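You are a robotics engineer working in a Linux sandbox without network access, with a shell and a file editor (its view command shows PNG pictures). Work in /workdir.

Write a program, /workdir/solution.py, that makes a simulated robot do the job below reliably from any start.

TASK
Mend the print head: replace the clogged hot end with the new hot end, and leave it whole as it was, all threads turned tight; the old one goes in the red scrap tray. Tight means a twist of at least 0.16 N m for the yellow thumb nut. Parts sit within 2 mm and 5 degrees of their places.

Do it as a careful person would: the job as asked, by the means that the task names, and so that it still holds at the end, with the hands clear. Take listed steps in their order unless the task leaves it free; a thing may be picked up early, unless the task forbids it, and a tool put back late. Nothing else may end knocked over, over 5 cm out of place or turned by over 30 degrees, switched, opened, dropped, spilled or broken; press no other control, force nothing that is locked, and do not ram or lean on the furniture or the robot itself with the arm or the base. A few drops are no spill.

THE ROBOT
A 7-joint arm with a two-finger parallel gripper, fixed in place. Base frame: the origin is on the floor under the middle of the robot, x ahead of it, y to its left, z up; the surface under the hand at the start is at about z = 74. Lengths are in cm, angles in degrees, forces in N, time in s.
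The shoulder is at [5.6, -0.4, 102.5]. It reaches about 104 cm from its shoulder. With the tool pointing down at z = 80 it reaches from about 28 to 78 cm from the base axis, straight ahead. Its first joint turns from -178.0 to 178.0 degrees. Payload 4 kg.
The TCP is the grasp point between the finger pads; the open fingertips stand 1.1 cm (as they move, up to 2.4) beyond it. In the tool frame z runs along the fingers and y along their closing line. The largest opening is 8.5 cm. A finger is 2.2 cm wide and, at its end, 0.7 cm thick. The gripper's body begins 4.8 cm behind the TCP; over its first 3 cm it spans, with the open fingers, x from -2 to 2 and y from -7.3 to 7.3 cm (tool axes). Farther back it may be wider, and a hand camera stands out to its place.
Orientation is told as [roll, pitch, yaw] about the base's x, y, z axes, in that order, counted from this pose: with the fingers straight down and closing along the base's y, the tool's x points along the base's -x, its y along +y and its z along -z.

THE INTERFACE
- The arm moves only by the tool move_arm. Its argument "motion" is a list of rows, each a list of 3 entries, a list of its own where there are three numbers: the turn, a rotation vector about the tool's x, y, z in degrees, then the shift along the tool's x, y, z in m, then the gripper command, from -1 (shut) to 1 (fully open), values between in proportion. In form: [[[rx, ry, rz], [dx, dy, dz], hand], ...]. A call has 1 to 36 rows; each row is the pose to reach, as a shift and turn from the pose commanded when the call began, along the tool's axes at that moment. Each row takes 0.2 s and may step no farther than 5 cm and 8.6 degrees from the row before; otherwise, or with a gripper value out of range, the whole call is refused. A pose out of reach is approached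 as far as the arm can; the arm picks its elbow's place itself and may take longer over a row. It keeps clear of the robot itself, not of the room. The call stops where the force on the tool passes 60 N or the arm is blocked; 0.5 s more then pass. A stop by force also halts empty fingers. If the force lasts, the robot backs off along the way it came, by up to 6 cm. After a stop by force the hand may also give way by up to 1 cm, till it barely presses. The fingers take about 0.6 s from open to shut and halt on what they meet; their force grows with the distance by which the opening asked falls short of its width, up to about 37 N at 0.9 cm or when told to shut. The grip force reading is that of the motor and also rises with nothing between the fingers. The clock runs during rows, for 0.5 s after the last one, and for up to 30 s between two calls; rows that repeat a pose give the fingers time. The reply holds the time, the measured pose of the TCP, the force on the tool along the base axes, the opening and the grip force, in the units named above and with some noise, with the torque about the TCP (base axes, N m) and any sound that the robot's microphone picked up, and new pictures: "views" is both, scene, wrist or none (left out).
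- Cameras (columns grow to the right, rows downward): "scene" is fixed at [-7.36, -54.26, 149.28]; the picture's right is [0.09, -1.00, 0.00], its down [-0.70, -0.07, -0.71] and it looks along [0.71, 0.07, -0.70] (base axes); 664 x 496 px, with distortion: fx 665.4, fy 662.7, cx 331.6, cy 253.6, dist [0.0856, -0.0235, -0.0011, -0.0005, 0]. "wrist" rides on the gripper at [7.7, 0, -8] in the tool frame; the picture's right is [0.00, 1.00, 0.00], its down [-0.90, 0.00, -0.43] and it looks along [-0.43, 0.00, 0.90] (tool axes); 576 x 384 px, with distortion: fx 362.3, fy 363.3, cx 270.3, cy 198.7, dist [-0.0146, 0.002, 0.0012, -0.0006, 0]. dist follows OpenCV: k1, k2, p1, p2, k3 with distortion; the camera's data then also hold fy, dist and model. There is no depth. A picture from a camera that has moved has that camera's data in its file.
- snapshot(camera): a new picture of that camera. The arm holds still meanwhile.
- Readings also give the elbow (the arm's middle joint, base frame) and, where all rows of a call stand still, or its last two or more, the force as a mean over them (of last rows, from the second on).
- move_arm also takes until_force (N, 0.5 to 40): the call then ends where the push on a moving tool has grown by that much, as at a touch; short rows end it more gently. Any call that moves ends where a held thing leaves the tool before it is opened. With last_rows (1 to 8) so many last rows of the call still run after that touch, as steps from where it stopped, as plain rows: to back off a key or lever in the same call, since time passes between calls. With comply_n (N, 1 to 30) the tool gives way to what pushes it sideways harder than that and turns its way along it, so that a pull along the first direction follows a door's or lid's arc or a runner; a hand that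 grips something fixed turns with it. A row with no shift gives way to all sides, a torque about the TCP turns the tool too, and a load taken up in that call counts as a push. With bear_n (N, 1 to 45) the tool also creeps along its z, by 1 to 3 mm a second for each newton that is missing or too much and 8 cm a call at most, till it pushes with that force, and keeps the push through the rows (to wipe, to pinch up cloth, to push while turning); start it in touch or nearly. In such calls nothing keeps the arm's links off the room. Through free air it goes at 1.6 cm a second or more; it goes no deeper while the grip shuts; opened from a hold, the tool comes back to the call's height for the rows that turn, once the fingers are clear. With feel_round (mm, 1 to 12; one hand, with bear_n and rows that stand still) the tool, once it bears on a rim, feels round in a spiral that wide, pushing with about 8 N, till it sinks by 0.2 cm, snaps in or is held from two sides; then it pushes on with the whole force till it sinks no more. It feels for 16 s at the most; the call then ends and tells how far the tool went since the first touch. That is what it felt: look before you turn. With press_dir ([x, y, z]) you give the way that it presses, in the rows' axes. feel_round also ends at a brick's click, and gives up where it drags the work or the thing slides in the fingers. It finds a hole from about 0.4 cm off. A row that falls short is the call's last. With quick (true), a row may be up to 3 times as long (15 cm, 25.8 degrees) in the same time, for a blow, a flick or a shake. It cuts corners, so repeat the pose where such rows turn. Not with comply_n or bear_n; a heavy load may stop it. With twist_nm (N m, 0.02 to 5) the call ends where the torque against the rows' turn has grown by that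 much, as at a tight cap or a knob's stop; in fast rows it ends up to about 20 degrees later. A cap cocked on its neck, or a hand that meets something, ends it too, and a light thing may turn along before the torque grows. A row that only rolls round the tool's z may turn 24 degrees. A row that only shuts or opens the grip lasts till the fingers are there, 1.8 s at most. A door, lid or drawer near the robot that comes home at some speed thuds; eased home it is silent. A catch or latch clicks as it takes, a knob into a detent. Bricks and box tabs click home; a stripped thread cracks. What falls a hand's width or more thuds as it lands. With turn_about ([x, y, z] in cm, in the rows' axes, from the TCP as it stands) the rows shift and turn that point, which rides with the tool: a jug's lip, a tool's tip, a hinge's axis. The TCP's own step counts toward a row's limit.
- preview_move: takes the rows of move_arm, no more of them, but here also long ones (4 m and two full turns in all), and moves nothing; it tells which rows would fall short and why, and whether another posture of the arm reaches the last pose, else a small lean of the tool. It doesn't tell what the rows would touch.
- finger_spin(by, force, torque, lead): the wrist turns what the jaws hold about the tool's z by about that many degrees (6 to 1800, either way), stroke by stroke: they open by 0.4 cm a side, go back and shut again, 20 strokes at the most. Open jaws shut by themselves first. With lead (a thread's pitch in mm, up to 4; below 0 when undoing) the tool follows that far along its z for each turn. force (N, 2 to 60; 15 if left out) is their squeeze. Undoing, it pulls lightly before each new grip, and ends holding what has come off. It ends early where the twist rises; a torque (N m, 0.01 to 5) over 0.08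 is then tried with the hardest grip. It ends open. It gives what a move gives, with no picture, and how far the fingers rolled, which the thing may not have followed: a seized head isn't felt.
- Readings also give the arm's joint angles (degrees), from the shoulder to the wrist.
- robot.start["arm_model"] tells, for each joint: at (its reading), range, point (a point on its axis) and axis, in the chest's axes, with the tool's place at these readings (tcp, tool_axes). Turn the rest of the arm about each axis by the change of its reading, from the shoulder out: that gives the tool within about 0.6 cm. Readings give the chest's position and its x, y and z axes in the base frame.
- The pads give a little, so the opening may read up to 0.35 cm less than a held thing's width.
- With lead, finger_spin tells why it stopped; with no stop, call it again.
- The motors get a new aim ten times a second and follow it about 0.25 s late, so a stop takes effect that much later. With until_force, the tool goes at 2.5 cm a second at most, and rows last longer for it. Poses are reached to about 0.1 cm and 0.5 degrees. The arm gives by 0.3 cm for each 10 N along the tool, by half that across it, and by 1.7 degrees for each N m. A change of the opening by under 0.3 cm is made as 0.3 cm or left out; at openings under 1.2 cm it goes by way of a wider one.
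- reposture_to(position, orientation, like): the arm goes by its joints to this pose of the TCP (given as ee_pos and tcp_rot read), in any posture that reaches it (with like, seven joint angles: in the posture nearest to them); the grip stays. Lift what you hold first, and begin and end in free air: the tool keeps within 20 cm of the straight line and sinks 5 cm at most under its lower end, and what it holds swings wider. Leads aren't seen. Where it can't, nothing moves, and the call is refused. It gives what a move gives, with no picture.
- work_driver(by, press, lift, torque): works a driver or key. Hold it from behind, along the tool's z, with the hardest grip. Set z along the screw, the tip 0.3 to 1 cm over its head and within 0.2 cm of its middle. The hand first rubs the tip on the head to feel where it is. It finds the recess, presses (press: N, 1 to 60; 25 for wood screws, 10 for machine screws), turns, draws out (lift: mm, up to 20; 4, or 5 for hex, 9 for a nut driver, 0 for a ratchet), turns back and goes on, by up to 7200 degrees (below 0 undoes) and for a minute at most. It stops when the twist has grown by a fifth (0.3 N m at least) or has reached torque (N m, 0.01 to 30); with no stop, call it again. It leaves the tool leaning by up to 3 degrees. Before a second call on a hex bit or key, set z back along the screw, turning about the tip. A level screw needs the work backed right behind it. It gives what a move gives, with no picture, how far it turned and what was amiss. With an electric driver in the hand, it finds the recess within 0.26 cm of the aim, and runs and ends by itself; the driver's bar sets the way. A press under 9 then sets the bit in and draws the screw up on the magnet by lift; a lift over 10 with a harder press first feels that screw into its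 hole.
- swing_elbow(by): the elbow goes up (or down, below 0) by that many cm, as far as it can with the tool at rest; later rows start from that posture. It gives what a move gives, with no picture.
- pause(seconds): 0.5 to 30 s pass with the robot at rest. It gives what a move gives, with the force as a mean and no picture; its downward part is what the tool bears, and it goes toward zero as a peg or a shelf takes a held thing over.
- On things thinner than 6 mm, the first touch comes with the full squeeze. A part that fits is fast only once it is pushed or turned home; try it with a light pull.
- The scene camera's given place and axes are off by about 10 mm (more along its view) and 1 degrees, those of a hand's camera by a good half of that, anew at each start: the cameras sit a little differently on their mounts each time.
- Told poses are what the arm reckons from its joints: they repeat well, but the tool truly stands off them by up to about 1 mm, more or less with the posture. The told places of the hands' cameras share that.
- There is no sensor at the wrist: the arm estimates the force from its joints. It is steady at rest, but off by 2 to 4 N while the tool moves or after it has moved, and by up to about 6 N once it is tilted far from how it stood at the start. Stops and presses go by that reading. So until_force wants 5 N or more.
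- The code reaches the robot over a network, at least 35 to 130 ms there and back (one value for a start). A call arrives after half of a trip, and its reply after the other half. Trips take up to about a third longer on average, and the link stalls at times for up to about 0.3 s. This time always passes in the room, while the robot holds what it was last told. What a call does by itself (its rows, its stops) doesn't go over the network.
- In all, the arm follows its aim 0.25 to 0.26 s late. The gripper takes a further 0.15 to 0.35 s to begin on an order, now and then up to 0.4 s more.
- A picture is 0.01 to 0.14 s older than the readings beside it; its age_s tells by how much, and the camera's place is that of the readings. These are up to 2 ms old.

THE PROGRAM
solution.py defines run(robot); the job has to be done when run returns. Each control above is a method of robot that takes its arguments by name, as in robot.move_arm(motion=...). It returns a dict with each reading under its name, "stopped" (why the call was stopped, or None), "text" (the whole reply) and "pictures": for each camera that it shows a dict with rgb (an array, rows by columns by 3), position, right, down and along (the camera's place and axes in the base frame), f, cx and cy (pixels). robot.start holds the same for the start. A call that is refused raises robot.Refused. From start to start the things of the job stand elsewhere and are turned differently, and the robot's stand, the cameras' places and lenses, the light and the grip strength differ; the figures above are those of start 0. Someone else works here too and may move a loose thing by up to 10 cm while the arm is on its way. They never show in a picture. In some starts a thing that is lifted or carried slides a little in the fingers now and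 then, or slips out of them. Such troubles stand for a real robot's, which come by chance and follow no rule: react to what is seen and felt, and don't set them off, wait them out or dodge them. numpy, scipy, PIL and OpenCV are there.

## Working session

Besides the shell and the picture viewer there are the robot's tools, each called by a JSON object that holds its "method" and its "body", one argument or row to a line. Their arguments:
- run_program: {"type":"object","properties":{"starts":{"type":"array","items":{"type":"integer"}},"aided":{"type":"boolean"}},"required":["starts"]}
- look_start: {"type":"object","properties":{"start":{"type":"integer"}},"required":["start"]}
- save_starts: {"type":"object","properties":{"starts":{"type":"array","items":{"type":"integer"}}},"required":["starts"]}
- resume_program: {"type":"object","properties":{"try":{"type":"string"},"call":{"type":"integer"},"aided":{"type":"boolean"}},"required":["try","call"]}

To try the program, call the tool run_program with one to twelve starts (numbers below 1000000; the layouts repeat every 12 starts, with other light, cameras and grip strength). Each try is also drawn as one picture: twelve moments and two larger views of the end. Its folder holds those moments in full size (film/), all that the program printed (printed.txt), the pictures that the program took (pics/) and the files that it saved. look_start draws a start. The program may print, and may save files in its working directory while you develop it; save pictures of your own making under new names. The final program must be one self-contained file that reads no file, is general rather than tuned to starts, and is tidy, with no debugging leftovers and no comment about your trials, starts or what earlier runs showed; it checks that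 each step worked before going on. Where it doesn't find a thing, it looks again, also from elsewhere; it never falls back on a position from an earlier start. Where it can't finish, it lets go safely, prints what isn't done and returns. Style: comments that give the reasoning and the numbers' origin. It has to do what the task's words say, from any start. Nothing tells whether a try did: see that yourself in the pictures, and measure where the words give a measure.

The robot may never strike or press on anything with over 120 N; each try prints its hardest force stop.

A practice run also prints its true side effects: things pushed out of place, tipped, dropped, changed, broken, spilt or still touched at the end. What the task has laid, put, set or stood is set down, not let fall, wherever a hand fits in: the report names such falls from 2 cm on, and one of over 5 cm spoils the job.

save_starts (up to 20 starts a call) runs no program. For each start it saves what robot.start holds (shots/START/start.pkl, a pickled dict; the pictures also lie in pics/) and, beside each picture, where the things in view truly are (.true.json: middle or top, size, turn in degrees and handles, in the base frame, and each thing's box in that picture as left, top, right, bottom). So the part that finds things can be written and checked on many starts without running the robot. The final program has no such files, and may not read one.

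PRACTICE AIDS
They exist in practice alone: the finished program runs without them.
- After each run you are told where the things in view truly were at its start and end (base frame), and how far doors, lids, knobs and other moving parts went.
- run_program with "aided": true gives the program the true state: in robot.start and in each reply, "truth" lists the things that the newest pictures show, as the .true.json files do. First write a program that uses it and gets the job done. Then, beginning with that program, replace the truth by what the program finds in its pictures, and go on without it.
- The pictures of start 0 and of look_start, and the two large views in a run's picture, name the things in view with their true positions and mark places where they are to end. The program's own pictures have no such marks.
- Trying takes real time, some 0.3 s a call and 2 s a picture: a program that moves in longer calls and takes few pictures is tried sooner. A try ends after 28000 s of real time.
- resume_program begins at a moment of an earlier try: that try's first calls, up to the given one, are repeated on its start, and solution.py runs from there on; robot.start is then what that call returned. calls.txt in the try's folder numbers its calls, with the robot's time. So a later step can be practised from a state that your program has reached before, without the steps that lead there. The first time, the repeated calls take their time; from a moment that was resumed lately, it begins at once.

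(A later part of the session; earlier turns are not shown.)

```bash
cd /workdir && cat runs/016_start14/notes.txt | sed 's/ None$//'
```

```text
[561] turn z 0.45 roll -71.1 lag 0.36 F [ 5.7 -0.2  1.3] T 0.06 w 2.24 16.6
[566] turn z 0.32 roll -71.0 lag 0.23 F [ 5.8 -5.5  1. ] T 0.02 w 2.24 18.6
[571] turn z 0.31 roll -70.8 lag 0.36 F [ 5.4 -3.9  0.7] T -0.04 w 2.24 18.2
[576] turn z 0.24 roll -70.9 lag 0.3 F [ 4.4 -3.5  0.5] T 0.02 w 2.24 18.4
[581] turn z 0.19 roll -70.9 lag 0.24 F [ 4.1 -4.1  0.1] T -0.01 w 2.24 18.1
[586] turn z 0.15 roll -71.1 lag 0.17 F [ 5.8 -1.3  0.6] T 0.03 w 2.31 17.9
[589] CHECKPOINT down t 932.4
[590] grip z 0.12 roll -161.1 lag 0.23 F [1.5 2.7 0.8] T -0.16 w 2.31 18.2
[591] step 0 0 z 0.1 roll -172.6 lag 0.83 F [2.4 3.1 0.6] T 0.29 w 2.31 18.7
[592] step 0 1 z 0.1 roll 175.3 lag 0.73 F [4.1 2.4 0.7] T 0.28 w 2.44 22.0
[593] step 0 2 z 0.06 roll 162.9 lag 0.43 F [4.8 1.8 0.9] T 0.04 w 2.4 21.6
[594] step 0 3 z 0.05 roll 150.9 lag 0.43 F [5.2 0.7 0.2] T -0.01 w 2.31 18.3
[595] [-115.0, 22.0]
[596] step 0 4 z 0.04 roll 139.4 lag 0.93 F [4.9 2.7 2. ] T 0.25 w 2.31 19.2
[597] step 0 5 z 0.05 roll 127.2 lag 0.73 F [5.5 0.4 1.4] T 0.2 w 2.44 22.3
[598] step 0 6 z 0.05 roll 115.1 lag 0.53 F [ 6.1 -2.4  0. ] T 0.13 w 2.4 21.5
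[599] step 0 7 z 0.06 roll 103.0 lag 0.33 F [ 5.7 -4.   1.1] T -0.08 w 2.29 17.1
[600] [-117.0, 22.0]
[601] step 0 8 z 0.05 roll 91.6 lag 0.83 F [ 4.3 -3.2 -1. ] T 0.39 w 2.35 19.6
[602] step 0 9 z 0.05 roll 79.2 lag 0.33 F [ 2.4 -2.5 -0.1] T 0.29 w 2.44 22.5
[603] step 0 10 z 0.06 roll 67.1 lag 0.13 F [0.  0.  0.7] T 0.18 w 2.4 20.9
[604] step 0 11 z 0.05 roll 55.1 lag 0.23 F [-1.1  2.6  2. ] T 0.19 w 2.24 17.6
[605] [-118.0, 22.0]
[606] step 0 12 z 0.05 roll 43.3 lag 0.53 F [-1.1  4.1  1.8] T 0.36 w 2.35 21.1
[607] step 0 13 z 0.02 roll 30.8 lag 0.13 F [1.1 3.3 1.6] T 0.1 w 2.44 20.6
[608] step 0 14 z 0.01 roll 18.9 lag 0.23 F [1.8 3.8 1.1] T 0.17 w 2.4 19.6
[609] step 0 15 z 0.02 roll 6.7 lag 0.13 F [3.2 2.2 0.5] T -0.13 w 2.24 17.3
[610] [-122.0, 22.0]
[611] step 0 16 z 0.01 roll -4.8 lag 0.63 F [ 1.5  2.7 -0.3] T 0.13 w 2.4 21.3
[612] step 0 17 z 0.01 roll -16.9 lag 0.53 F [3.6 2.2 1.6] T 0.19 w 2.44 22.6
[613] step 0 18 z 0.03 roll -29.4 lag 0.03 F [3.8 3.1 1.9] T 0.09 w 2.35 21.1
[614] step 0 19 z 0.04 roll -40.7 lag 0.73 F [5.  2.4 0.4] T 0.28 w 2.29 17.9
[615] [-122.0, 22.0]
[616] step 0 20 z 0.03 roll -52.8 lag 0.63 F [ 5.5 -0.5  1. ] T 0.34 w 2.4 21.9
[617] step 0 21 z 0.05 roll -65.0 lag 0.33 F [ 5.  -0.8  0.9] T 0.16 w 2.44 22.8
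[621] grip z 0.16 roll -161.1 lag 0.2 F [1.5 2.7 1.6] T -0.06 w 2.4 21.2
[622] step 1 0 z 0.14 roll -173.1 lag 0.3 F [2.1 3.5 2. ] T 0.09 w 2.29 17.8
[623] step 1 1 z 0.1 roll 175.2 lag 0.6 F [2.8 3.4 1.6] T 0.16 w 2.4 21.3
[624] step 1 2 z 0.14 roll 163.1 lag 0.6 F [1.3 2.6 2.8] T 0.05 w 2.44 22.8
[625] step 1 3 z 0.15 roll 153.4 lag 2.9 F [4.9 2.5 2.3] T 0.0 w 2.4 21.7
[626] [-122.0, 22.0]
[627] step 1 4 z 0.15 roll 153.3 lag 14.8 F [5.1 2.6 3. ] T -0.02 w 2.4 21.2
[628] step 1 5 z 0.15 roll 153.3 lag 26.8 F [5.2 2.7 2.8] T -0.06 w 2.4 21.6
[629] step 1 6 z 0.15 roll 153.3 lag 38.8 F [5.1 2.7 2.8] T -0.04 w 2.4 21.7
[630] step 1 7 z 0.15 roll 153.3 lag 50.8 F [5.3 2.6 2.9] T 0.02 w 2.4 21.5
[631] [-122.0, 22.0]
[632] step 1 8 z 0.15 roll 153.3 lag 62.8 F [5.4 2.7 2.9] T -0.04 w 2.4 21.6
[633] step 1 9 z 0.15 roll 153.3 lag 74.8 F [5.4 2.7 2.7] T -0.03 w 2.4 21.2
[634] step 1 10 z 0.15 roll 153.3 lag 86.8 F [5.2 2.6 2.7] T -0.08 w 2.4 21.3
[635] step 1 11 z 0.15 roll 153.3 lag 98.8 F [5.3 2.6 2.9] T -0.07 w 2.4 21.2
[636] [-122.0, 22.0]
[637] step 1 12 z 0.15 roll 153.3 lag 110.8 F [5.2 2.6 3. ] T 0.02 w 2.4 21.9
[638] step 1 13 z 0.15 roll 153.3 lag 122.8 F [5.2 2.6 2.8] T -0.03 w 2.4 21.3
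[639] step 1 14 z 0.15 roll 153.3 lag 134.8 F [5.2 2.7 2.7] T -0.1 w 2.4 21.4
[640] step 1 15 z 0.15 roll 153.3 lag 146.8 F [5.2 2.7 2.8] T -0.05 w 2.4 21.9
[641] [-122.0, 22.0]
[642] step 1 16 z 0.15 roll 153.3 lag 158.8 F [5.2 2.7 2.8] T -0.04 w 2.4 21.8
[643] step 1 17 z 0.15 roll 153.3 lag 170.8 F [5.2 2.6 2.7] T 0.0 w 2.4 21.5
[644] step 1 18 z 0.15 roll 153.3 lag -177.2 F [5.3 2.7 2.8] T -0.08 w 2.4 21.7
[645] step 1 19 z 0.14 roll 153.3 lag -165.2 F [5.4 2.6 2.8] T -0.03 w 2.4 21.4
[646] [-122.0, 22.0]
[647] step 1 20 z 0.14 roll 153.3 lag -153.2 F [5.3 2.7 2.6] T -0.04 w 2.4 21.3
[648] step 1 21 z 0.14 roll 153.3 lag -141.2 F [5.3 2.6 2.8] T -0.04 w 2.4 21.5
[653] grip z 0.16 roll -161.4 lag -0.04 F [2.4 4.1 1.1] T -0.06 w 2.4 37.0
[654] step 2 0 z 0.15 roll -172.9 lag 0.56 F [2.3 3.5 1.7] T 0.25 w 2.29 36.6
[655] step 2 1 z 0.14 roll 175.7 lag 1.16 F [2.1 2.4 1.9] T 0.44 w 2.29 37.2
[656] step 2 2 z 0.15 roll 163.8 lag 1.36 F [3.9 3.2 1.1] T 0.57 w 2.29 36.6
[657] step 2 3 z 0.14 roll 153.9 lag 3.46 F [4.  0.  0.9] T 0.49 w 2.4 36.2
[658] [-142.0, 22.0]
[659] step 2 4 z 0.15 roll 153.4 lag 14.96 F [4.6 0.4 0.9] T 0.55 w 2.4 37.1
[660] step 2 5 z 0.15 roll 153.4 lag 26.96 F [5.2 0.4 0.9] T 0.23 w 2.4 37.0
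[661] step 2 6 z 0.14 roll 153.3 lag 38.86 F [4.8 0.3 0.9] T 0.49 w 2.4 36.7
[662] step 2 7 z 0.15 roll 153.3 lag 50.86 F [5.4 0.1 0.9] T 0.36 w 2.4 36.9
[663] [-142.0, 22.0]
[664] step 2 8 z 0.15 roll 153.3 lag 62.86 F [4.7 0.5 0.8] T 0.19 w 2.4 37.2
[665] step 2 9 z 0.15 roll 153.3 lag 74.86 F [4.4 0.3 0.8] T 0.31 w 2.4 36.5
[666] step 2 10 z 0.14 roll 153.3 lag 86.86 F [4.9 0.3 0.8] T 0.48 w 2.4 37.2
[667] step 2 11 z 0.15 roll 153.3 lag 98.86 F [5.2 0.1 0.8] T 0.41 w 2.4 36.8
[668] [-142.0, 22.0]
[669] step 2 12 z 0.15 roll 153.3 lag 110.86 F [4.9 0.5 0.8] T 0.27 w 2.4 36.4
[670] step 2 13 z 0.15 roll 153.3 lag 122.86 F [5.  0.2 0.9] T 0.3 w 2.4 36.4
[671] step 2 14 z 0.15 roll 153.3 lag 134.86 F [4.6 0.2 0.9] T 0.24 w 2.4 37.0
[672] step 2 15 z 0.15 roll 153.3 lag 146.86 F [4.9 0.1 0.9] T 0.31 w 2.4 37.1
[673] [-142.0, 22.0]
[674] step 2 16 z 0.14 roll 153.3 lag 158.86 F [5.1 0.  0.8] T 0.47 w 2.4 36.5
[675] step 2 17 z 0.14 roll 153.3 lag 170.86 F [4.4 0.4 0.8] T 0.34 w 2.4 37.2
[676] step 2 18 z 0.15 roll 153.3 lag -177.14 F [4.7 0.2 0.8] T 0.22 w 2.4 37.4
[677] step 2 19 z 0.15 roll 153.3 lag -165.14 F [5.  0.2 0.8] T 0.41 w 2.4 36.8
[678] [-143.0, 22.0]
[679] step 2 20 z 0.15 roll 153.3 lag -153.14 F [5.  0.3 0.8] T 0.12 w 2.4 37.2
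[680] step 2 21 z 0.15 roll 153.3 lag -141.14 F [ 5.2 -0.1  0.8] T 0.4 w 2.4 36.8
```

```bash
cd /workdir && ls . dev && cat dev/build.sh && wc -l dev/p*.py
```

```text
.:
dev
pics
runs
shots
solution.py
start0

dev:
build.sh
calls.py
geo.py
hooks.py
lib0.py
off.py
p1_geom.py
p2_vision.py
p3_models.py
p4_arm.py
p5_find.py
p6_job.py
sheet.py
show.py
sub.py
t_asm.py
t_dis.py
t_nut.py
t_nut2.py
t_phase1.py
#!/bin/bash
# build.sh                      clean build
# build.sh t_x.py [run tag]     dev build, optionally with a checkpoint embedded
cd /workdir
if [ -z "$1" ]; then cat dev/p[0-9]_*.py | grep -v '^\s*note(' > solution.py
else
  cat dev/p[0-9]_*.py dev/hooks.py > solution.py
  if [ -n "$2" ]; then python3 -c "
import pickle,base64,sys
c=pickle.load(open('runs/$2/check.pkl','rb'))['$3']; print('resume call',c['n'],file=sys.stderr)
print('STATE =',repr(base64.b64encode(pickle.dumps(c)).decode()))" >> solution.py; fi
  cat dev/$1 >> solution.py
fi
python3 -c "import ast;ast.parse(open('/workdir/solution.py').read())" && python3 -m pyflakes solution.py 2>/dev/null | head
   63 dev/p1_geom.py
  248 dev/p2_vision.py
  180 dev/p3_models.py
  208 dev/p4_arm.py
  160 dev/p5_find.py
  384 dev/p6_job.py
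 1243 total
```

```bash
cd /workdir && cat dev/p1_geom.py dev/p2_vision.py
```

```text
import itertools

import cv2
import numpy as np
from scipy.ndimage import gaussian_filter1d
from scipy.optimize import least_squares
from scipy.spatial.transform import Rotation

# --------------------------------------------------------------------------------------
# Frames. A pose is a 4 x 4 matrix; lengths are in cm and angles in degrees throughout.
# --------------------------------------------------------------------------------------


def frame(x=0.0, y=0.0, z=0.0, yaw=0.0):
    """An upright pose."""
    c, s = np.cos(np.radians(yaw)), np.sin(np.radians(yaw))
    return np.array([[c, -s, 0, x], [s, c, 0, y], [0, 0, 1, z], [0, 0, 0, 1.0]])


def screw_motion(six):
    """The pose for a shift (three numbers) and a rotation vector (three more)."""
    pose = np.eye(4)
    pose[:3, :3] = cv2.Rodrigues(np.radians(np.array(six[3:], float)))[0]
    pose[:3, 3] = six[:3]
    return pose


def six_of(pose):
    """The inverse of screw_motion."""
    return np.r_[pose[:3, 3], Rotation.from_matrix(pose[:3, :3]).as_rotvec(degrees=True)]


def carry(pose, points):
    """Points given in the pose's own frame, told in its parent's."""
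    return np.asarray(points, float) @ pose[:3, :3].T + pose[:3, 3]


def wrap(angle, period=360.0):
    return (angle + period / 2) % period - period / 2


def yaw_of(pose):
    return np.degrees(np.arctan2(pose[1, 0], pose[0, 0]))


def lean_of(pose):
    """The angle between the pose's z and the vertical."""
    return np.degrees(np.arccos(np.clip(pose[2, 2], -1, 1)))


def upright(pose):
    return frame(*pose[:3, 3], yaw_of(pose))


def box(x0, x1, y0, y1, z0, z1):
    return np.array([[x, y, z] for x in (x0, x1) for y in (y0, y1) for z in (z0, z1)], float)


inv = np.linalg.inv
# The tool's axes with the fingers straight down. In an upright "hand" frame, pose @ DOWN
# is the tool: the fingers close along y and the camera stands out toward -x.
DOWN = np.diag([-1.0, 1.0, -1.0, 1.0])


# --------------------------------------------------------------------------------------
# Seeing. Each part is a set of edges; a pose is found by drawing those edges onto the
# colour steps in one or more pictures.
# --------------------------------------------------------------------------------------

# RGB weights under which the inside of an edge reads higher than its outside.
BRIGHT = np.array([0.33, 0.34, 0.33])
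DARK = -BRIGHT
TEAL = np.array([-1.0, 0.6, 0.4])
ORANGE = np.array([0.9, -0.6, -0.3])
YELLOW = np.array([0.35, 0.55, -0.9])
BLUE = np.array([-0.7, 0.0, 0.7])
STEEL = np.array([-0.3, 0.0, 0.9])
GREY = np.array([-1.0, 0.0, 1.3])
WOOD = np.array([0.80, 0.70, 0.53])  # the bench top's colour, to which pictures are balanced


def told_camera(picture):
    pose = np.eye(4)
    axes = np.array([picture["right"], picture["down"], picture["along"]], float).T
    pose[:3, :3] = Rotation.from_matrix(axes).as_matrix()
    pose[:3, 3] = picture["position"]
    return pose


class View:
    """One picture, colour balanced, with its camera."""

    def __init__(self, picture, pose=None):
        self.pose = told_camera(picture) if pose is None else pose
        self.lens = np.array([[picture["f"], 0, picture["cx"]],
                              [0, picture.get("fy", picture["f"]), picture["cy"]], [0, 0, 1.0]])
        self.dist = np.array(picture.get("dist", np.zeros(5)), float)
        self.rgb = self.balanced(np.asarray(picture["rgb"], np.float32) / 255)
        self.hidden = np.zeros(self.rgb.shape[:2], np.uint8)

    @staticmethod
    def balanced(rgb):
        """Scales the channels so that the bench top has the same colour in any light."""
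        pixels = rgb[::4, ::4].reshape(-1, 3)
        r, g, b = pixels.T + 1e-3
        woody = (b / r > 0.52) & (b / r < 0.85) & (g / r > 0.75) & (g / r < 1.1) & (g > 0.3)
        if woody.mean() < 0.03:
            return rgb
        return rgb * (WOOD / np.median(pixels[woody], axis=0)).astype(np.float32)

    def pixels(self, points, pose=None):
        """Where points of the base frame show, seen from pose (the camera's own by default)."""
        pose = self.pose if pose is None else pose
        local = (np.asarray(points, float) - pose[:3, 3]) @ pose[:3, :3]
        depth = np.maximum(local[..., 2], 0.5)
        x, y = local[..., 0] / depth, local[..., 1] / depth
        k1, k2, p1, p2, k3 = self.dist
        r2 = np.minimum(x * x + y * y, 1.5)  # the lens formula folds back far outside the picture
        gain = 1 + r2 * (k1 + r2 * (k2 + r2 * k3))
        u = x * gain + 2 * p1 * x * y + p2 * (r2 + 2 * x * x)
        v = y * gain + p1 * (r2 + 2 * y * y) + 2 * p2 * x * y
        return np.stack([u, v], -1) * np.diag(self.lens)[:2] + self.lens[:2, 2]

    def on_level(self, uv, z):
        """Where the rays through these pixels meet the level z."""
        flat = cv2.undistortPoints(np.array(uv, float).reshape(-1, 1, 2), self.lens, self.dist)
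        rays = np.c_[flat.reshape(-1, 2), np.ones(len(flat))] @ self.pose[:3, :3].T
        drop = np.minimum(rays[:, 2:], -0.05)
        return self.pose[:3, 3] + rays * (z - self.pose[2, 3]) / drop

    def sample(self, uv, image=None):
        image = self.rgb if image is None else image
        grid = np.asarray(uv, np.float32).reshape(-1, 2)
        padded = np.zeros((-(-len(grid) // 1024) * 1024, 2), np.float32)  # remap wants a 2-D grid
        padded[:len(grid)] = grid
        out = cv2.remap(image, padded.reshape(-1, 1024, 2), None, cv2.INTER_LINEAR,
                        borderMode=cv2.BORDER_REPLICATE)
        return out.reshape(len(padded), -1)[:len(grid)].reshape(uv.shape[:-1] + image.shape[2:])

    def mask_of(self, solids):
        """The pixels covered by convex solids, each given by its corners in the base frame."""
        mask = np.zeros_like(self.hidden)
        for corners in solids:
            uv = np.clip(self.pixels(corners), -5000, 5000).astype(np.int32)
            cv2.fillConvexPoly(mask, cv2.convexHull(uv), 255)
        return mask

    def paint(self, name):
        """The pixels of one colour. Ratios of channels are used, which shade leaves alone."""
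        r, g, b = cv2.split(cv2.GaussianBlur(self.rgb, (0, 0), 0.8) + 0.01)
        tests = {
            "teal": lambda: (r < 0.66 * g) & (b > 0.7 * g) & (b < 1.3 * g) & (g > 0.13),
            "yellow": lambda: (b < 0.47 * g) & (g > 0.76 * r) & (g < 1.1 * r) & (r > 0.3),
            "orange": lambda: (g < 0.56 * r) & (b < 0.78 * g) & (r > 0.3),
            "red": lambda: (g < 0.45 * r) & (b > 0.8 * g) & (b < 0.55 * r) & (r > 0.2),
            "blue": lambda: (b > 1.7 * r) & (b > 1.35 * g) & (b > 0.22),
            "black": lambda: (r < 0.27) & (g < 0.27) & (b < 0.3) & (r < 1.4 * b) & (g < 1.4 * r),
            "steel": lambda: (b > 0.83 * r) & (b < 1.25 * r) & (g > 0.27),
            "white": lambda: (b > 0.85 * r) & (b < 1.2 * r) & (g > 0.45),
            "bench": lambda: (b > 0.56 * r) & (b < 0.8 * r) & (g > 0.8 * r) & (g < 0.97 * r) & (g > 0.3),
        }
        return tests[name]() & (self.hidden == 0)

    def patches(self, name, z, least):
        """Patches of a colour as (middle on level z, area there in cm2), the largest first."""
        mask = cv2.morphologyEx(self.paint(name).astype(np.uint8), cv2.MORPH_CLOSE, np.ones((3, 3)))
        found = []
        for outline in cv2.findContours(mask, cv2.RETR_EXTERNAL, cv2.CHAIN_APPROX_NONE)[0]:
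            if len(outline) >= 8:
                m = cv2.moments(self.on_level(outline, z)[:, :2].astype(np.float32))
                if m["m00"] > least:
                    found.append((np.array([m["m10"] / m["m00"], m["m01"] / m["m00"], z]), m["m00"]))
        return sorted(found, key=lambda patch: -patch[1])

    def shows(self, uv, hidden=None, margin=3):
        rows, columns = self.hidden.shape
        inside = ((uv > margin) & (uv < np.array([columns, rows]) - 1 - margin)).all(-1)
        return inside & (self.sample(uv, self.hidden if hidden is None else hidden) == 0)


def edges(points, along, outward, colour, weight=1.0):
    """Edge samples as rows: place, direction, way out, RGB weights, and say in the fit."""
    n = len(points)
    columns = [np.broadcast_to(np.asarray(c, float), (n, 3)) for c in (points, along, outward, colour)]
    return np.hstack(columns + [np.full((n, 1), weight)])


def circle(x, y, z, radius, count, colour, weight=1.0):
    angle = (np.arange(count) + 0.5) * 2 * np.pi / count
    out = np.c_[np.cos(angle), np.sin(angle), np.zeros(count)]
    return edges([x, y, z] + radius * out, np.cross([0, 0, 1], out), out, colour, weight)


def line(start, end, count, colour, weight=1.0):
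    """A level edge with the inside on its left."""
    way = np.subtract(end, start) / np.linalg.norm(np.subtract(end, start))
    return edges(np.linspace(start, end, count), way, np.cross(way, [0, 0, 1]), colour, weight)


def rectangle(half_x, half_y, z, count, colour, weight=1.0, corner=0.3):
    a, b = half_x - corner, half_y - corner
    return np.vstack([line((-a, -half_y, z), (a, -half_y, z), count, colour, weight),
                      line((half_x, -b, z), (half_x, b, z), count, colour, weight),
                      line((a, half_y, z), (-a, half_y, z), count, colour, weight),
                      line((-half_x, b, z), (-half_x, -b, z), count, colour, weight)])


def facing(rim, eye):
    """The sine of the angle by which the wall under each edge sample faces the camera."""
    sight = eye - rim[:, :3]
    return (sight * rim[:, 6:9]).sum(1) / np.linalg.norm(sight, axis=1)


def silhouette(rim, z_bottom, eye):
    """A prism's outline: the top rim over hidden walls and the foot of walls that show."""
    rim = rim.copy()
    rim[facing(rim, eye) > 0, 2] = z_bottom
    return rim


def edges_in_picture(view, rim, pose):
    """Pixels and outward unit normals of edge samples."""
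    uv = view.pixels(carry(pose, rim[:, :3]))
    along = view.pixels(carry(pose, rim[:, :3] + 0.01 * rim[:, 3:6])) - uv
    out = view.pixels(carry(pose, rim[:, :3] + 0.01 * rim[:, 6:9])) - uv
    normal = along[:, ::-1] * [1, -1] / (np.linalg.norm(along, axis=1, keepdims=True) + 1e-9)
    return uv, normal * np.where((normal * out).sum(1) < 0, -1, 1)[:, None]


def match_edges(view, model, pose, reach, hidden):
    """Seeks each edge sample's colour step within reach pixels across the edge.

    Returns the samples that were found, their pixels and normals, and how many were sought.
    """
    rim = model(carry(inv(pose), view.pose[:3, 3]))
    uv, normal = edges_in_picture(view, rim, pose)
    seen = view.shows(uv, hidden)
    rim, uv, normal = rim[seen], uv[seen], normal[seen]
    if not len(rim):
        return rim, uv, normal, 0
    steps = np.arange(-reach - 2, reach + 2.01, 0.5)
    across = uv[:, None] + normal[:, None] * steps[:, None]
    along = (normal[:, ::-1] * [1, -1])[:, None]
    colours = sum(view.sample(across + k * along) for k in (-0.8, 0, 0.8)) / 3
    fall = -2 * gaussian_filter1d((colours * rim[:, None, 9:12]).sum(2), 1.4, axis=1, order=1)
    peak = (fall[:, 4:-4] >= fall[:, 3:-5]) & (fall[:, 4:-4] > fall[:, 5:-3])
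    nearness = np.exp(-0.5 * (steps[4:-4] / reach) ** 2)
    best = np.argmax(fall[:, 4:-4] * peak * nearness, axis=1)
    rows = np.arange(len(rim))
    before, top, after = (fall[rows, best + k] for k in (3, 4, 5))
    found = peak[rows, best] & (top > 0.012)  # per pixel; the grain stays below this
    shift = steps[best + 4] + 0.25 * (before - after) / np.minimum(before - 2 * top + after, -1e-9)
    return rim[found], (uv + normal * shift[:, None])[found], normal[found], len(rim)


def misses(view, match, pose, camera=None):
    """How many pixels the matched samples lie off their colour steps."""
    rim, uv, normal, _ = match
    return ((view.pixels(carry(pose, rim[:, :3]), camera) - uv) * normal).sum(1)


def softened(miss, scale):
    """Residuals whose squares sum to Cauchy's loss, so that a wrong match pulls little."""
    return np.sign(miss) * scale * np.sqrt(np.log1p((miss / scale) ** 2))


def fit_pose(views, model, guess, doubt, solids=(), reaches=(6, 4, 2.5, 2)):
    """Refines a part's pose; returns it with the share of its edges that fit within 1 px.

    doubt holds the guess's standard deviations along and about the part's own axes;
    a zero keeps that freedom fixed. solids are things that stand in front of the part.
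    """
    doubt = np.asarray(doubt, float)
    masks = [view.hidden | view.mask_of(solids) for view in views]
    change = np.zeros(6)
    for reach in reaches:
        pose = guess @ screw_motion(change * doubt)
        matches = [match_edges(v, model, pose, reach, m) for v, m in zip(views, masks)]

        def residuals(trial):
            moved = guess @ screw_motion(trial * doubt)
            pulls = [softened(misses(v, m, moved), reach / 4) * m[0][:, 12] for v, m in zip(views, matches)]
            return np.concatenate(pulls + [1.5 * trial])  # neighbouring samples err alike

        change = least_squares(residuals, change, method="lm", max_nfev=100).x
    pose = guess @ screw_motion(change * doubt)
    fitting = sum((abs(misses(v, m, pose)) < 1.0).sum() for v, m in zip(views, matches))
    return pose, fitting / max(sum(m[3] for m in matches), 30)


def search_pose(view, model, guesses, span, step, solids=()):
    """The best of the guessed poses, each shifted over a level grid, and its score.

    The score is the mean colour step across the edges, capped so that no few edges rule.
    """
    hidden = view.hidden | view.mask_of(solids)
    grid = np.arange(-span, span + step / 2, step)
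    shifts = np.array([[x, y, 0] for x in grid for y in grid])
    best, best_score = guesses[0], -1.0
    for guess in guesses:
        rim = model(carry(inv(guess), view.pose[:3, 3]))
        rim = rim[np.linspace(0, len(rim) - 1, min(len(rim), 170)).astype(int)]
        normal = edges_in_picture(view, rim, guess)[1]
        uv = view.pixels(carry(guess, rim[:, :3]) + shifts[:, None])
        fall = ((view.sample(uv - 1.8 * normal) - view.sample(uv + 1.8 * normal)) * rim[:, 9:12]).sum(2)
        seen = view.shows(uv, hidden)
        score = (np.clip(fall, -0.15, 0.15) * seen).sum(1) / np.maximum(seen.sum(1), 0.6 * len(rim)) / 0.15
        if score.max() > best_score:
            best, best_score = frame(*shifts[score.argmax()]) @ guess, score.max()
    return best, best_score
```

```bash
cd /workdir && cat dev/p3_models.py dev/p4_arm.py
```

```text
# --------------------------------------------------------------------------------------
# The parts. Sizes were measured in calibrated close-up pictures. The head's frame lies on
# the bench under its middle, with x away from the nozzle; a flat part's or a nut's lies
# in the middle of its foot, the hot end's in the middle of its fins.
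# --------------------------------------------------------------------------------------

STUDS = ((-2.0, 2.0), (2.0, -2.0))
STUD_TOP = 7.55
GRILLE_TOP = 6.9
PLATE_HALF, PLATE_TOP = 6.2, 1.3
PITCH = 0.07  # M4
NUT_HEIGHT, NUT_WIDTH = 1.5, 2.29  # the width is taken over two lobes a side
FIN_RADIUS = 1.1
HOT_END_SEAT = frame(z=3.5)
TRAY_SIZE, TRAY_RIM, TRAY_FLOOR = (11.0, 14.0), 2.8, 0.4
CARD_SLOPE = 2.0  # an A3 sheet whose top stands 26.6 cm high
CORNERS = [(a, b) for a in (-1, 1) for b in (-1, 1)]


def placed(model, pose):
    """A model as it shows when it stands at pose within another's frame."""
    def moved(eye):
        rim = model(carry(inv(pose), eye)).copy()
        rim[:, :3] = carry(pose, rim[:, :3])
        rim[:, 3:6], rim[:, 6:9] = rim[:, 3:6] @ pose[:3, :3].T, rim[:, 6:9] @ pose[:3, :3].T
        return rim
    return moved


def unblocked(rim, eye, corners):
    """The edge samples whose line of sight misses the upright box with these corners."""
    sight = eye - rim[:, :3] + 1e-9
    ends = (np.array([corners.min(0), corners.max(0)])[:, None] - rim[:, :3]) / sight
    return rim[np.maximum(ends.min(0).max(1), 0) > ends.max(0).min(1)]


SCREWS = np.vstack([circle(5 * a, 5 * b, 1.31, 0.38, 16, STEEL) for a, b in CORNERS]
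                   + [circle(5 * a, 5 * b, 1.33, 0.155, 8, DARK) for a, b in CORNERS])
CARRIAGE = rectangle(4.0, 3.6, 1.91, 14, GREY)
GRILLE_HOLES = np.vstack([circle(0.6 * i, 0.6 * j, 0.8, 0.22, 8, DARK)
                          for i in range(-3, 4) for j in range(-3, 4) if i * i + j * j <= 10])
FAN_FACE = np.vstack([circle(0, 0, 0.98, 0.86, 40, BRIGHT), circle(0, 0, 1.0, 2.31, 40, 3 * DARK, 0.7)])
SHROUD_FACE = np.vstack([circle(2 * a, 2 * b, 3.055, 0.285, 10, DARK, 0.6) for a, b in CORNERS]
                        + [line((-1.617, -0.42, 3.1), (-1.617, 0.42, 3.1), 8, -ORANGE),
                           line((-1.734, 0.512, 3.1), (-2.277, 0.09, 3.1), 7, -ORANGE),
                           line((-2.277, -0.09, 3.1), (-1.734, -0.512, 3.1), 7, -ORANGE)])


def base_edges(eye):
    """The plate's screws and the grey carriage."""
    return np.vstack([SCREWS, silhouette(CARRIAGE, 1.38, eye)])


def grille_edges(eye):
    return np.vstack([GRILLE_HOLES, silhouette(rectangle(2.5, 2.5, 0.8, 16, TEAL, 0.5), 0, eye)])


def fan_edges(eye):
    return np.vstack([FAN_FACE, silhouette(rectangle(2.5, 2.5, 1.0, 14, DARK), 0, eye)])


def shroud_edges(eye):
    """Its top face; the feet of the two side walls add a cue for its lean."""
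    rim = rectangle(2.5, 2.5, 3.1, 14, ORANGE, corner=0.35)
    bore = circle(0, 0, 3.1, 1.4, 36, -ORANGE)
    near = facing(bore, eye) > 0  # the far half shows the bore's own orange wall
    feet = silhouette(rim, 0, eye)
    feet = feet[(feet[:, 2] == 0) & (abs(feet[:, 1]) > 1.65)]
    return np.vstack([SHROUD_FACE, rim[facing(rim, eye) < 0], bore[near], feet])


def nut_edges(eye):
    """The outline of the eight-lobed knob, which stands on a narrower boss, and its bore."""
    angle = np.arange(64) * 2 * np.pi / 64
    out = np.c_[np.cos(angle), np.sin(angle), np.zeros(64)]
    radius, slope = 1.171 - 0.069 * np.cos(8 * angle), 0.552 * np.sin(8 * angle)
    along = np.cross([0, 0, 1], out) * radius[:, None] + out * slope[:, None]
    rim = edges(out * radius[:, None] + [0, 0, 1.47], along, out, YELLOW)
    clear = abs(facing(rim, eye)) > 0.04  # where the outline changes rims, lobes hide each other
    return np.vstack([silhouette(rim, 0.43, eye)[clear], circle(0, 0, 1.42, 0.32, 10, -YELLOW, 0.4)])


def whole_head_edges(eye):
    """The head as it stands at first, with the lobes of its nuts left out."""
    rim = np.vstack([unblocked(base_edges(eye), eye, box(-2.6, 2.6, -2.6, 2.6, 2, 7)),
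                     placed(grille_edges, frame(z=6.1))(eye)])
    for x, y in STUDS:
        rim = unblocked(rim, eye, box(x - 1.15, x + 1.15, y - 1.15, y + 1.15, 7.2, 8.4))
    return rim



# The hot end as cylinders along x (from, to, radius): sock, fins, flange and collet.
HOT_END = ((-2.74, -1.78, 0.8), (-1.3, 1.3, FIN_RADIUS), (2.3, 2.7, 0.8), (2.7, 3.0, 0.385))


def ring(x, radius, angle, outward, colour, weight=1.0):
    """Edge samples round the x axis; outward gives the way out as (radial, axial)."""
    out = np.c_[np.zeros(len(angle)), np.cos(angle), np.sin(angle)]
    return edges([x, 0, 0] + radius * out, np.cross([1, 0, 0], out),
                 outward[0] * out + [outward[1], 0, 0], colour, weight)


def cylinder_outline(x0, x1, radius, eye, colour, chamfer=0.0):
    toward = np.arctan2(eye[2], eye[1])
    graze = np.arccos(min(radius / np.hypot(*eye[1:]), 1))
    rim = []
    for angle in (toward - graze, toward + graze):
        out = np.array([0, np.cos(angle), np.sin(angle)])
        x = np.linspace(x0 + 0.07, x1 - 0.07, int((x1 - x0) / 0.15) + 3)
        rim.append(edges(np.outer(x, [1, 0, 0]) + radius * out, [1, 0, 0], out, colour))
    half = np.linspace(-0.85, 0.85, 13)
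    for x, r, end in ((x0 - chamfer, radius - chamfer, -1), (x1, radius, 1)):
        # A face that shows is outlined by its far half, a hidden one by its near half.
        arc = np.pi + half * (np.pi - graze) if end * (eye[0] - x) > 0 else half * graze
        rim.append(ring(x, r, toward + arc, (1, end), colour))
    return np.vstack(rim)


def hot_end_edges(eye, sock=BLUE):
    """The sock and the black collet. The steel mirrors the bench and has no outline to trust."""
    rim = np.vstack([cylinder_outline(*HOT_END[0], eye, sock, 0.3), cylinder_outline(*HOT_END[3], eye, DARK)])
    points, sight = rim[:, :3] + 0.04 * rim[:, 6:9], eye - rim[:, :3]
    a, b = (sight[:, 1:] ** 2).sum(1), (points[:, 1:] * sight[:, 1:]).sum(1)
    clear = np.ones(len(rim), bool)
    for x0, x1, radius in HOT_END:  # drop the samples whose line of sight runs through a cylinder
        root = np.sqrt(np.maximum(b * b - a * ((points[:, 1:] ** 2).sum(1) - radius ** 2), 0))
        ends = (np.array([[x0], [x1]]) - points[:, 0]) / (sight[:, 0] + 1e-9)
        enter, leave = np.maximum((-b - root) / a, ends.min(0)), np.minimum((-b + root) / a, ends.max(0))
        clear &= (enter >= leave) | (leave <= 0)
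    return rim[clear]


def fin_edges(eye):
    """The bright rims of the 11 fins. They repeat every 0.25 cm, so they only refine a good fit."""
    arc = np.arctan2(eye[2], eye[1]) + np.linspace(-0.9, 0.9, 7)
    return np.vstack([ring(0.25 * k + 0.06 * end, FIN_RADIUS, arc, (0, end), BRIGHT, 0.6)
                      for k in range(-4, 5) for end in (-1, 1)])


def old_hot_end_edges(eye):
    return hot_end_edges(eye, DARK)


def fine_hot_end_edges(eye):
    return np.vstack([hot_end_edges(eye), fin_edges(eye)])


class Part:
    """A loose part: how it looks, how it is held, and where it belongs."""

    def __init__(self, name, model, corners, seat, colour, patch, area, period, hold, width):
        self.name = name
        self.model = model
        self.corners = corners  # of a box round it
        self.seat = seat  # its pose in the head's frame
        self.colour, self.patch, self.area = colour, patch, area  # a patch: its middle and cm2
        self.period = period  # the turn after which it looks the same
        self.hold = hold  # the hand's pose in its frame, as it is put in
        self.width = width  # between the fingers
        self.rolls = seat is HOT_END_SEAT  # it is round about its x
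        self.pose = None  # where it was last seen or put
        self.spot = None  # a free place for it on the bench


def flat_part(name, model, colour, foot, height, tips):
    """A 5 x 5 cm layer of the stack, held with the fingertips that high over its foot."""
    return Part(name, model, box(-2.5, 2.5, -2.5, 2.5, 0, height), frame(z=foot), colour, (0, 0, height),
                (14, 50), 360 if colour == "orange" else 90, frame(z=tips + tip_drop(5.0), yaw=180), 5.0)


def thumb_nut(x, y):
    return Part("thumb nut", nut_edges, box(-1.25, 1.25, -1.25, 1.25, 0, NUT_HEIGHT), frame(x, y, GRILLE_TOP),
                "yellow", (0, 0, 1.1), (2.5, 9), 45, frame(z=0.25 + tip_drop(NUT_WIDTH), yaw=180), NUT_WIDTH)


def hot_end(name, model, colour, patch, area):
    return Part(name, model, box(-3.6, 3.0, -1.1, 1.1, -1.1, 1.1), HOT_END_SEAT, colour, patch, area, 360,
                frame(z=tip_drop(2 * FIN_RADIUS) - 0.65, yaw=180), 2 * FIN_RADIUS)

# --------------------------------------------------------------------------------------
# The arm. Poses are those of the hand frame: at the TCP, z up along the fingers.
# --------------------------------------------------------------------------------------

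FULL_OPENING = 8.5
WRIST_LENGTH = 31.0  # from the TCP up to the wrist's pitch joint (robot.start["arm_model"])
ARM_SPAN = 71.6  # shoulder to that joint, with the elbow still bent by about 25 degrees


class Trouble(Exception):
    """A step didn't work, and trying again hasn't helped."""


class Slipped(Exception):
    """The part is no longer between the fingers."""


def tip_drop(opening):
    """How far the fingertips stand below the TCP.

    They swing on 5.7 cm links, between the 1.1 cm (open) and 2.4 cm that the robot's data give.
    """
    return 2.4 - 5.7 + np.sqrt(5.7 ** 2 - (opening / 2 - 0.62) ** 2)


def finger_boxes(opening):
    """Pads, finger backs and links as boxes in the hand frame."""
    half, tip = opening / 2, -tip_drop(opening)
    one_side = [box(-1.15, 1.15, half, half + 0.8, tip, tip + 3.8),
                box(-1.2, 1.2, half + 0.3, half + 1.7, tip + 1.6, tip + 3.8),
                box(-1.5, 1.5, half, half + 2.6, tip + 3.4, tip + 5.6),
                box(-2.0, 2.0, 0.0, half + 4.0, tip + 5.2, 8.0)]
    return one_side + [corners * [1, -1, 1] for corners in one_side]


def hand_points(opening):
    """Points all over the underside of the hand, with 0.15 cm to spare sideways.

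    The three boxes over the fingers are the camera, its counterpart and the wrist.
    """
    points = []
    for corners in finger_boxes(opening) + [box(-10.3, -2, -2.2, 2.2, 6.5, 12), box(2, 7.5, -2.2, 2.2, 8.5, 14),
                                            box(-9, 5, -5, 5, 13, 20)]:
        low, high = corners.min(0), corners.max(0)
        points += [(x, y, low[2]) for x in np.linspace(low[0] - 0.15, high[0] + 0.15, 7)
                   for y in np.linspace(low[1] - 0.15, high[1] + 0.15, 5)]
    return np.array(points)


class Arm:
    def __init__(self, robot):
        self.robot = robot
        self.read(robot.start)
        self.aim = self.pose.copy()  # the commanded pose, from which the rows of a call count
        self.opening = min(self.width, FULL_OPENING)  # the commanded opening
        self.mount = inv(self.pose) @ told_camera(robot.start["pictures"]["wrist"])
        joint = robot.start["arm_model"]["point"]
        self.shoulder = np.add(robot.start["chest position"], [joint[0][0], joint[0][1], joint[1][2]])

    def read(self, reply):
        self.pose = np.eye(4)
        self.pose[:3, :3] = Rotation.from_euler("xyz", reply["tcp_rot"], degrees=True).as_matrix()
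        self.pose[:3, 3] = reply["ee_pos"]
        self.width = reply["gripper_width"]
        self.force = np.array(reply["wrist_force"], float)
        self.reply = reply
        return reply

    def bearing(self, point):
        """The direction of a point from the arm's first joint."""
        return np.degrees(np.arctan2(point[1] - self.shoulder[1], point[0] - self.shoulder[0]))

    def roll_of(self, pose):
        """About what the last joint reads there: 0 with the camera on the far side."""
        return wrap(yaw_of(pose) - self.bearing(pose[:3, 3]) - 180)

    def reaches(self, pose):
        return np.linalg.norm(carry(pose, [0, 0, WRIST_LENGTH]) - self.shoulder) <= ARM_SPAN

    def leaned(self, pose, angle, pivot=(0, 0, 0)):
        """The pose with its top tipped toward the robot, about a point of the hand frame."""
        about = frame(*carry(pose, pivot), self.bearing(pose[:3, 3]))
        return about @ screw_motion([0, 0, 0, 0, -angle, 0]) @ inv(about) @ pose

    def within_reach(self, pose, pivot=(0, 0, 0)):
        """The pose, leaned no more than the arm's length asks."""
        for angle in range(0, 46):
            if self.reaches(self.leaned(pose, angle, pivot)):
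                break
        return self.leaned(pose, angle, pivot)

    def send(self, steps, **options):
        """Runs rows given as shifts and turns in the hand frame; tells whether they all ran."""
        grip = float(np.clip(2 * self.opening / FULL_OPENING - 1, -1, 1))
        flip = np.diag(DOWN)[:3]
        rows = [[(flip * step[3:]).tolist(), (flip * step[:3] / 100).tolist(), grip] for step in steps]
        reply = self.read(self.robot.move_arm(motion=rows, **options))
        self.aim = self.pose.copy() if reply["stopped"] else self.aim @ screw_motion(steps[-1])
        return not reply["stopped"]

    def move(self, goal, stride=4.0, **options):
        """Goes straight to goal, stride cm a row at most; tells whether it got to the last row.

        The turn takes the way round that keeps the last joint off its limits at 180 degrees.
        """
        start = self.aim
        turn = (self.roll_of(goal) - self.roll_of(start)
                + wrap(self.bearing(goal[:3, 3]) - self.bearing(start[:3, 3])))
        tip = six_of(inv(frame(yaw=turn) @ start) @ goal)[3:]
        shift = goal[:3, 3] - start[:3, 3]
        count = int(max(np.linalg.norm(shift) / stride, (abs(turn) + np.linalg.norm(tip)) / 8.3)) + 1
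        path = []
        for share in np.arange(1, count + 1) / count:
            pose = frame(yaw=turn * share) @ start @ screw_motion(np.r_[0, 0, 0, tip * share])
            pose[:3, 3] = start[:3, 3] + shift * share
            path.append(pose)
        chunk = 20 if abs(turn) > 150 else 36  # a call's rows stay under half a turn
        for first in range(0, count, chunk):
            if not self.send([six_of(inv(self.aim) @ p) for p in path[first:first + chunk]], **options):
                return False
        return True

    def glide(self, goal, stride=4.0):
        """Goes to goal through free air and checks the arrival; False where it was stopped."""
        for _ in range(3):
            if not self.move(goal, stride):
                return False
            miss = six_of(inv(self.aim) @ self.pose)
            near = np.linalg.norm(miss[:3]) < 0.17 and np.linalg.norm(miss[3:]) < 0.8
            # Friction scatters each arrival by about 0.03 cm, so the reckoning of the commanded
            # pose is drawn only a little toward the reading, unless the two plainly differ.
            self.aim = self.aim @ screw_motion(miss * (0.3 if near else 1.0))
            if near:
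                return True
        return np.linalg.norm(miss[:3]) < 0.5

    def rise(self, z, stride=3.0):
        """Goes straight up to the height z, leaning in where the reach ends."""
        if self.aim[2, 3] >= z - 0.05:
            return True
        return self.move(self.within_reach(frame(z=z - self.aim[2, 3]) @ self.aim), stride)

    def travel(self, goal, z, stride=4.0):
        """Up to the height z at least, across, and down to goal."""
        z = max(z, goal[2, 3])
        over = self.within_reach(frame(z=z - goal[2, 3]) @ goal)
        if not self.rise(z, min(stride, 3.0)):
            return False
        if z - goal[2, 3] > 0.05 and not self.move(over, stride):
            return False
        return self.glide(goal, stride)

    def unwind(self, goal):
        """Goes to goal by the joints, into the plain elbow-up posture."""
        like = [self.bearing(goal[:3, 3]), 45, 0, 60, 0, 75, self.roll_of(goal)]
        angles = Rotation.from_matrix(goal[:3, :3]).as_euler("xyz", degrees=True)
        try:
            self.read(self.robot.reposture_to(position=goal[:3, 3].tolist(), orientation=angles.tolist(),
                                              like=[float(a) for a in like]))
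        except self.robot.Refused:
            return self.glide(goal)
        self.aim = self.pose.copy()
        return True

    def settle(self, goal, within=0.04):
        """Goes to goal as nearly as the readings can tell.

        The joints stick on steps under 0.07 cm, so each new try comes down from 0.4 cm above.
        """
        arrived = self.glide(goal, 2.0)
        for _ in range(4):
            if not arrived or np.linalg.norm((self.pose - goal)[:2, 3]) < within:
                break
            self.move(frame(z=0.4) @ goal)
            arrived = self.glide(goal)
        return arrived

    def roll(self, angle, lift=0.0, stride=23.0, **options):
        """Turns about the hand's own axis (counter-clockwise from above), rising by lift."""
        count = int(abs(angle) / stride) + 1
        return self.send([np.array([0, 0, lift, 0, 0, angle]) * (k + 1) / count for k in range(count)], **options)

    def holds(self):
        """Empty fingers go to the opening asked."""
        return self.width > self.opening + 0.2

    def grip(self, opening):
        if opening != self.opening:
            self.opening = opening
            self.send([np.zeros(6)])
        return self.width

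    def look(self):
        """A picture of the hand's camera, at rest and with the fingers masked out.

        The camera's pose is taken from the tool's readings, so that what is seen and what
        is commanded share one frame.
        """
        self.send([np.zeros(6)], views="wrist")
        view = View(self.reply["pictures"]["wrist"], self.pose @ self.mount)
        view.hand = self.pose
        view.hidden = view.mask_of([carry(self.pose, b) for b in finger_boxes(self.width)])
        return view

    def look_from_afar(self):
        return View(self.robot.snapshot(camera="scene")["pictures"]["scene"])
```

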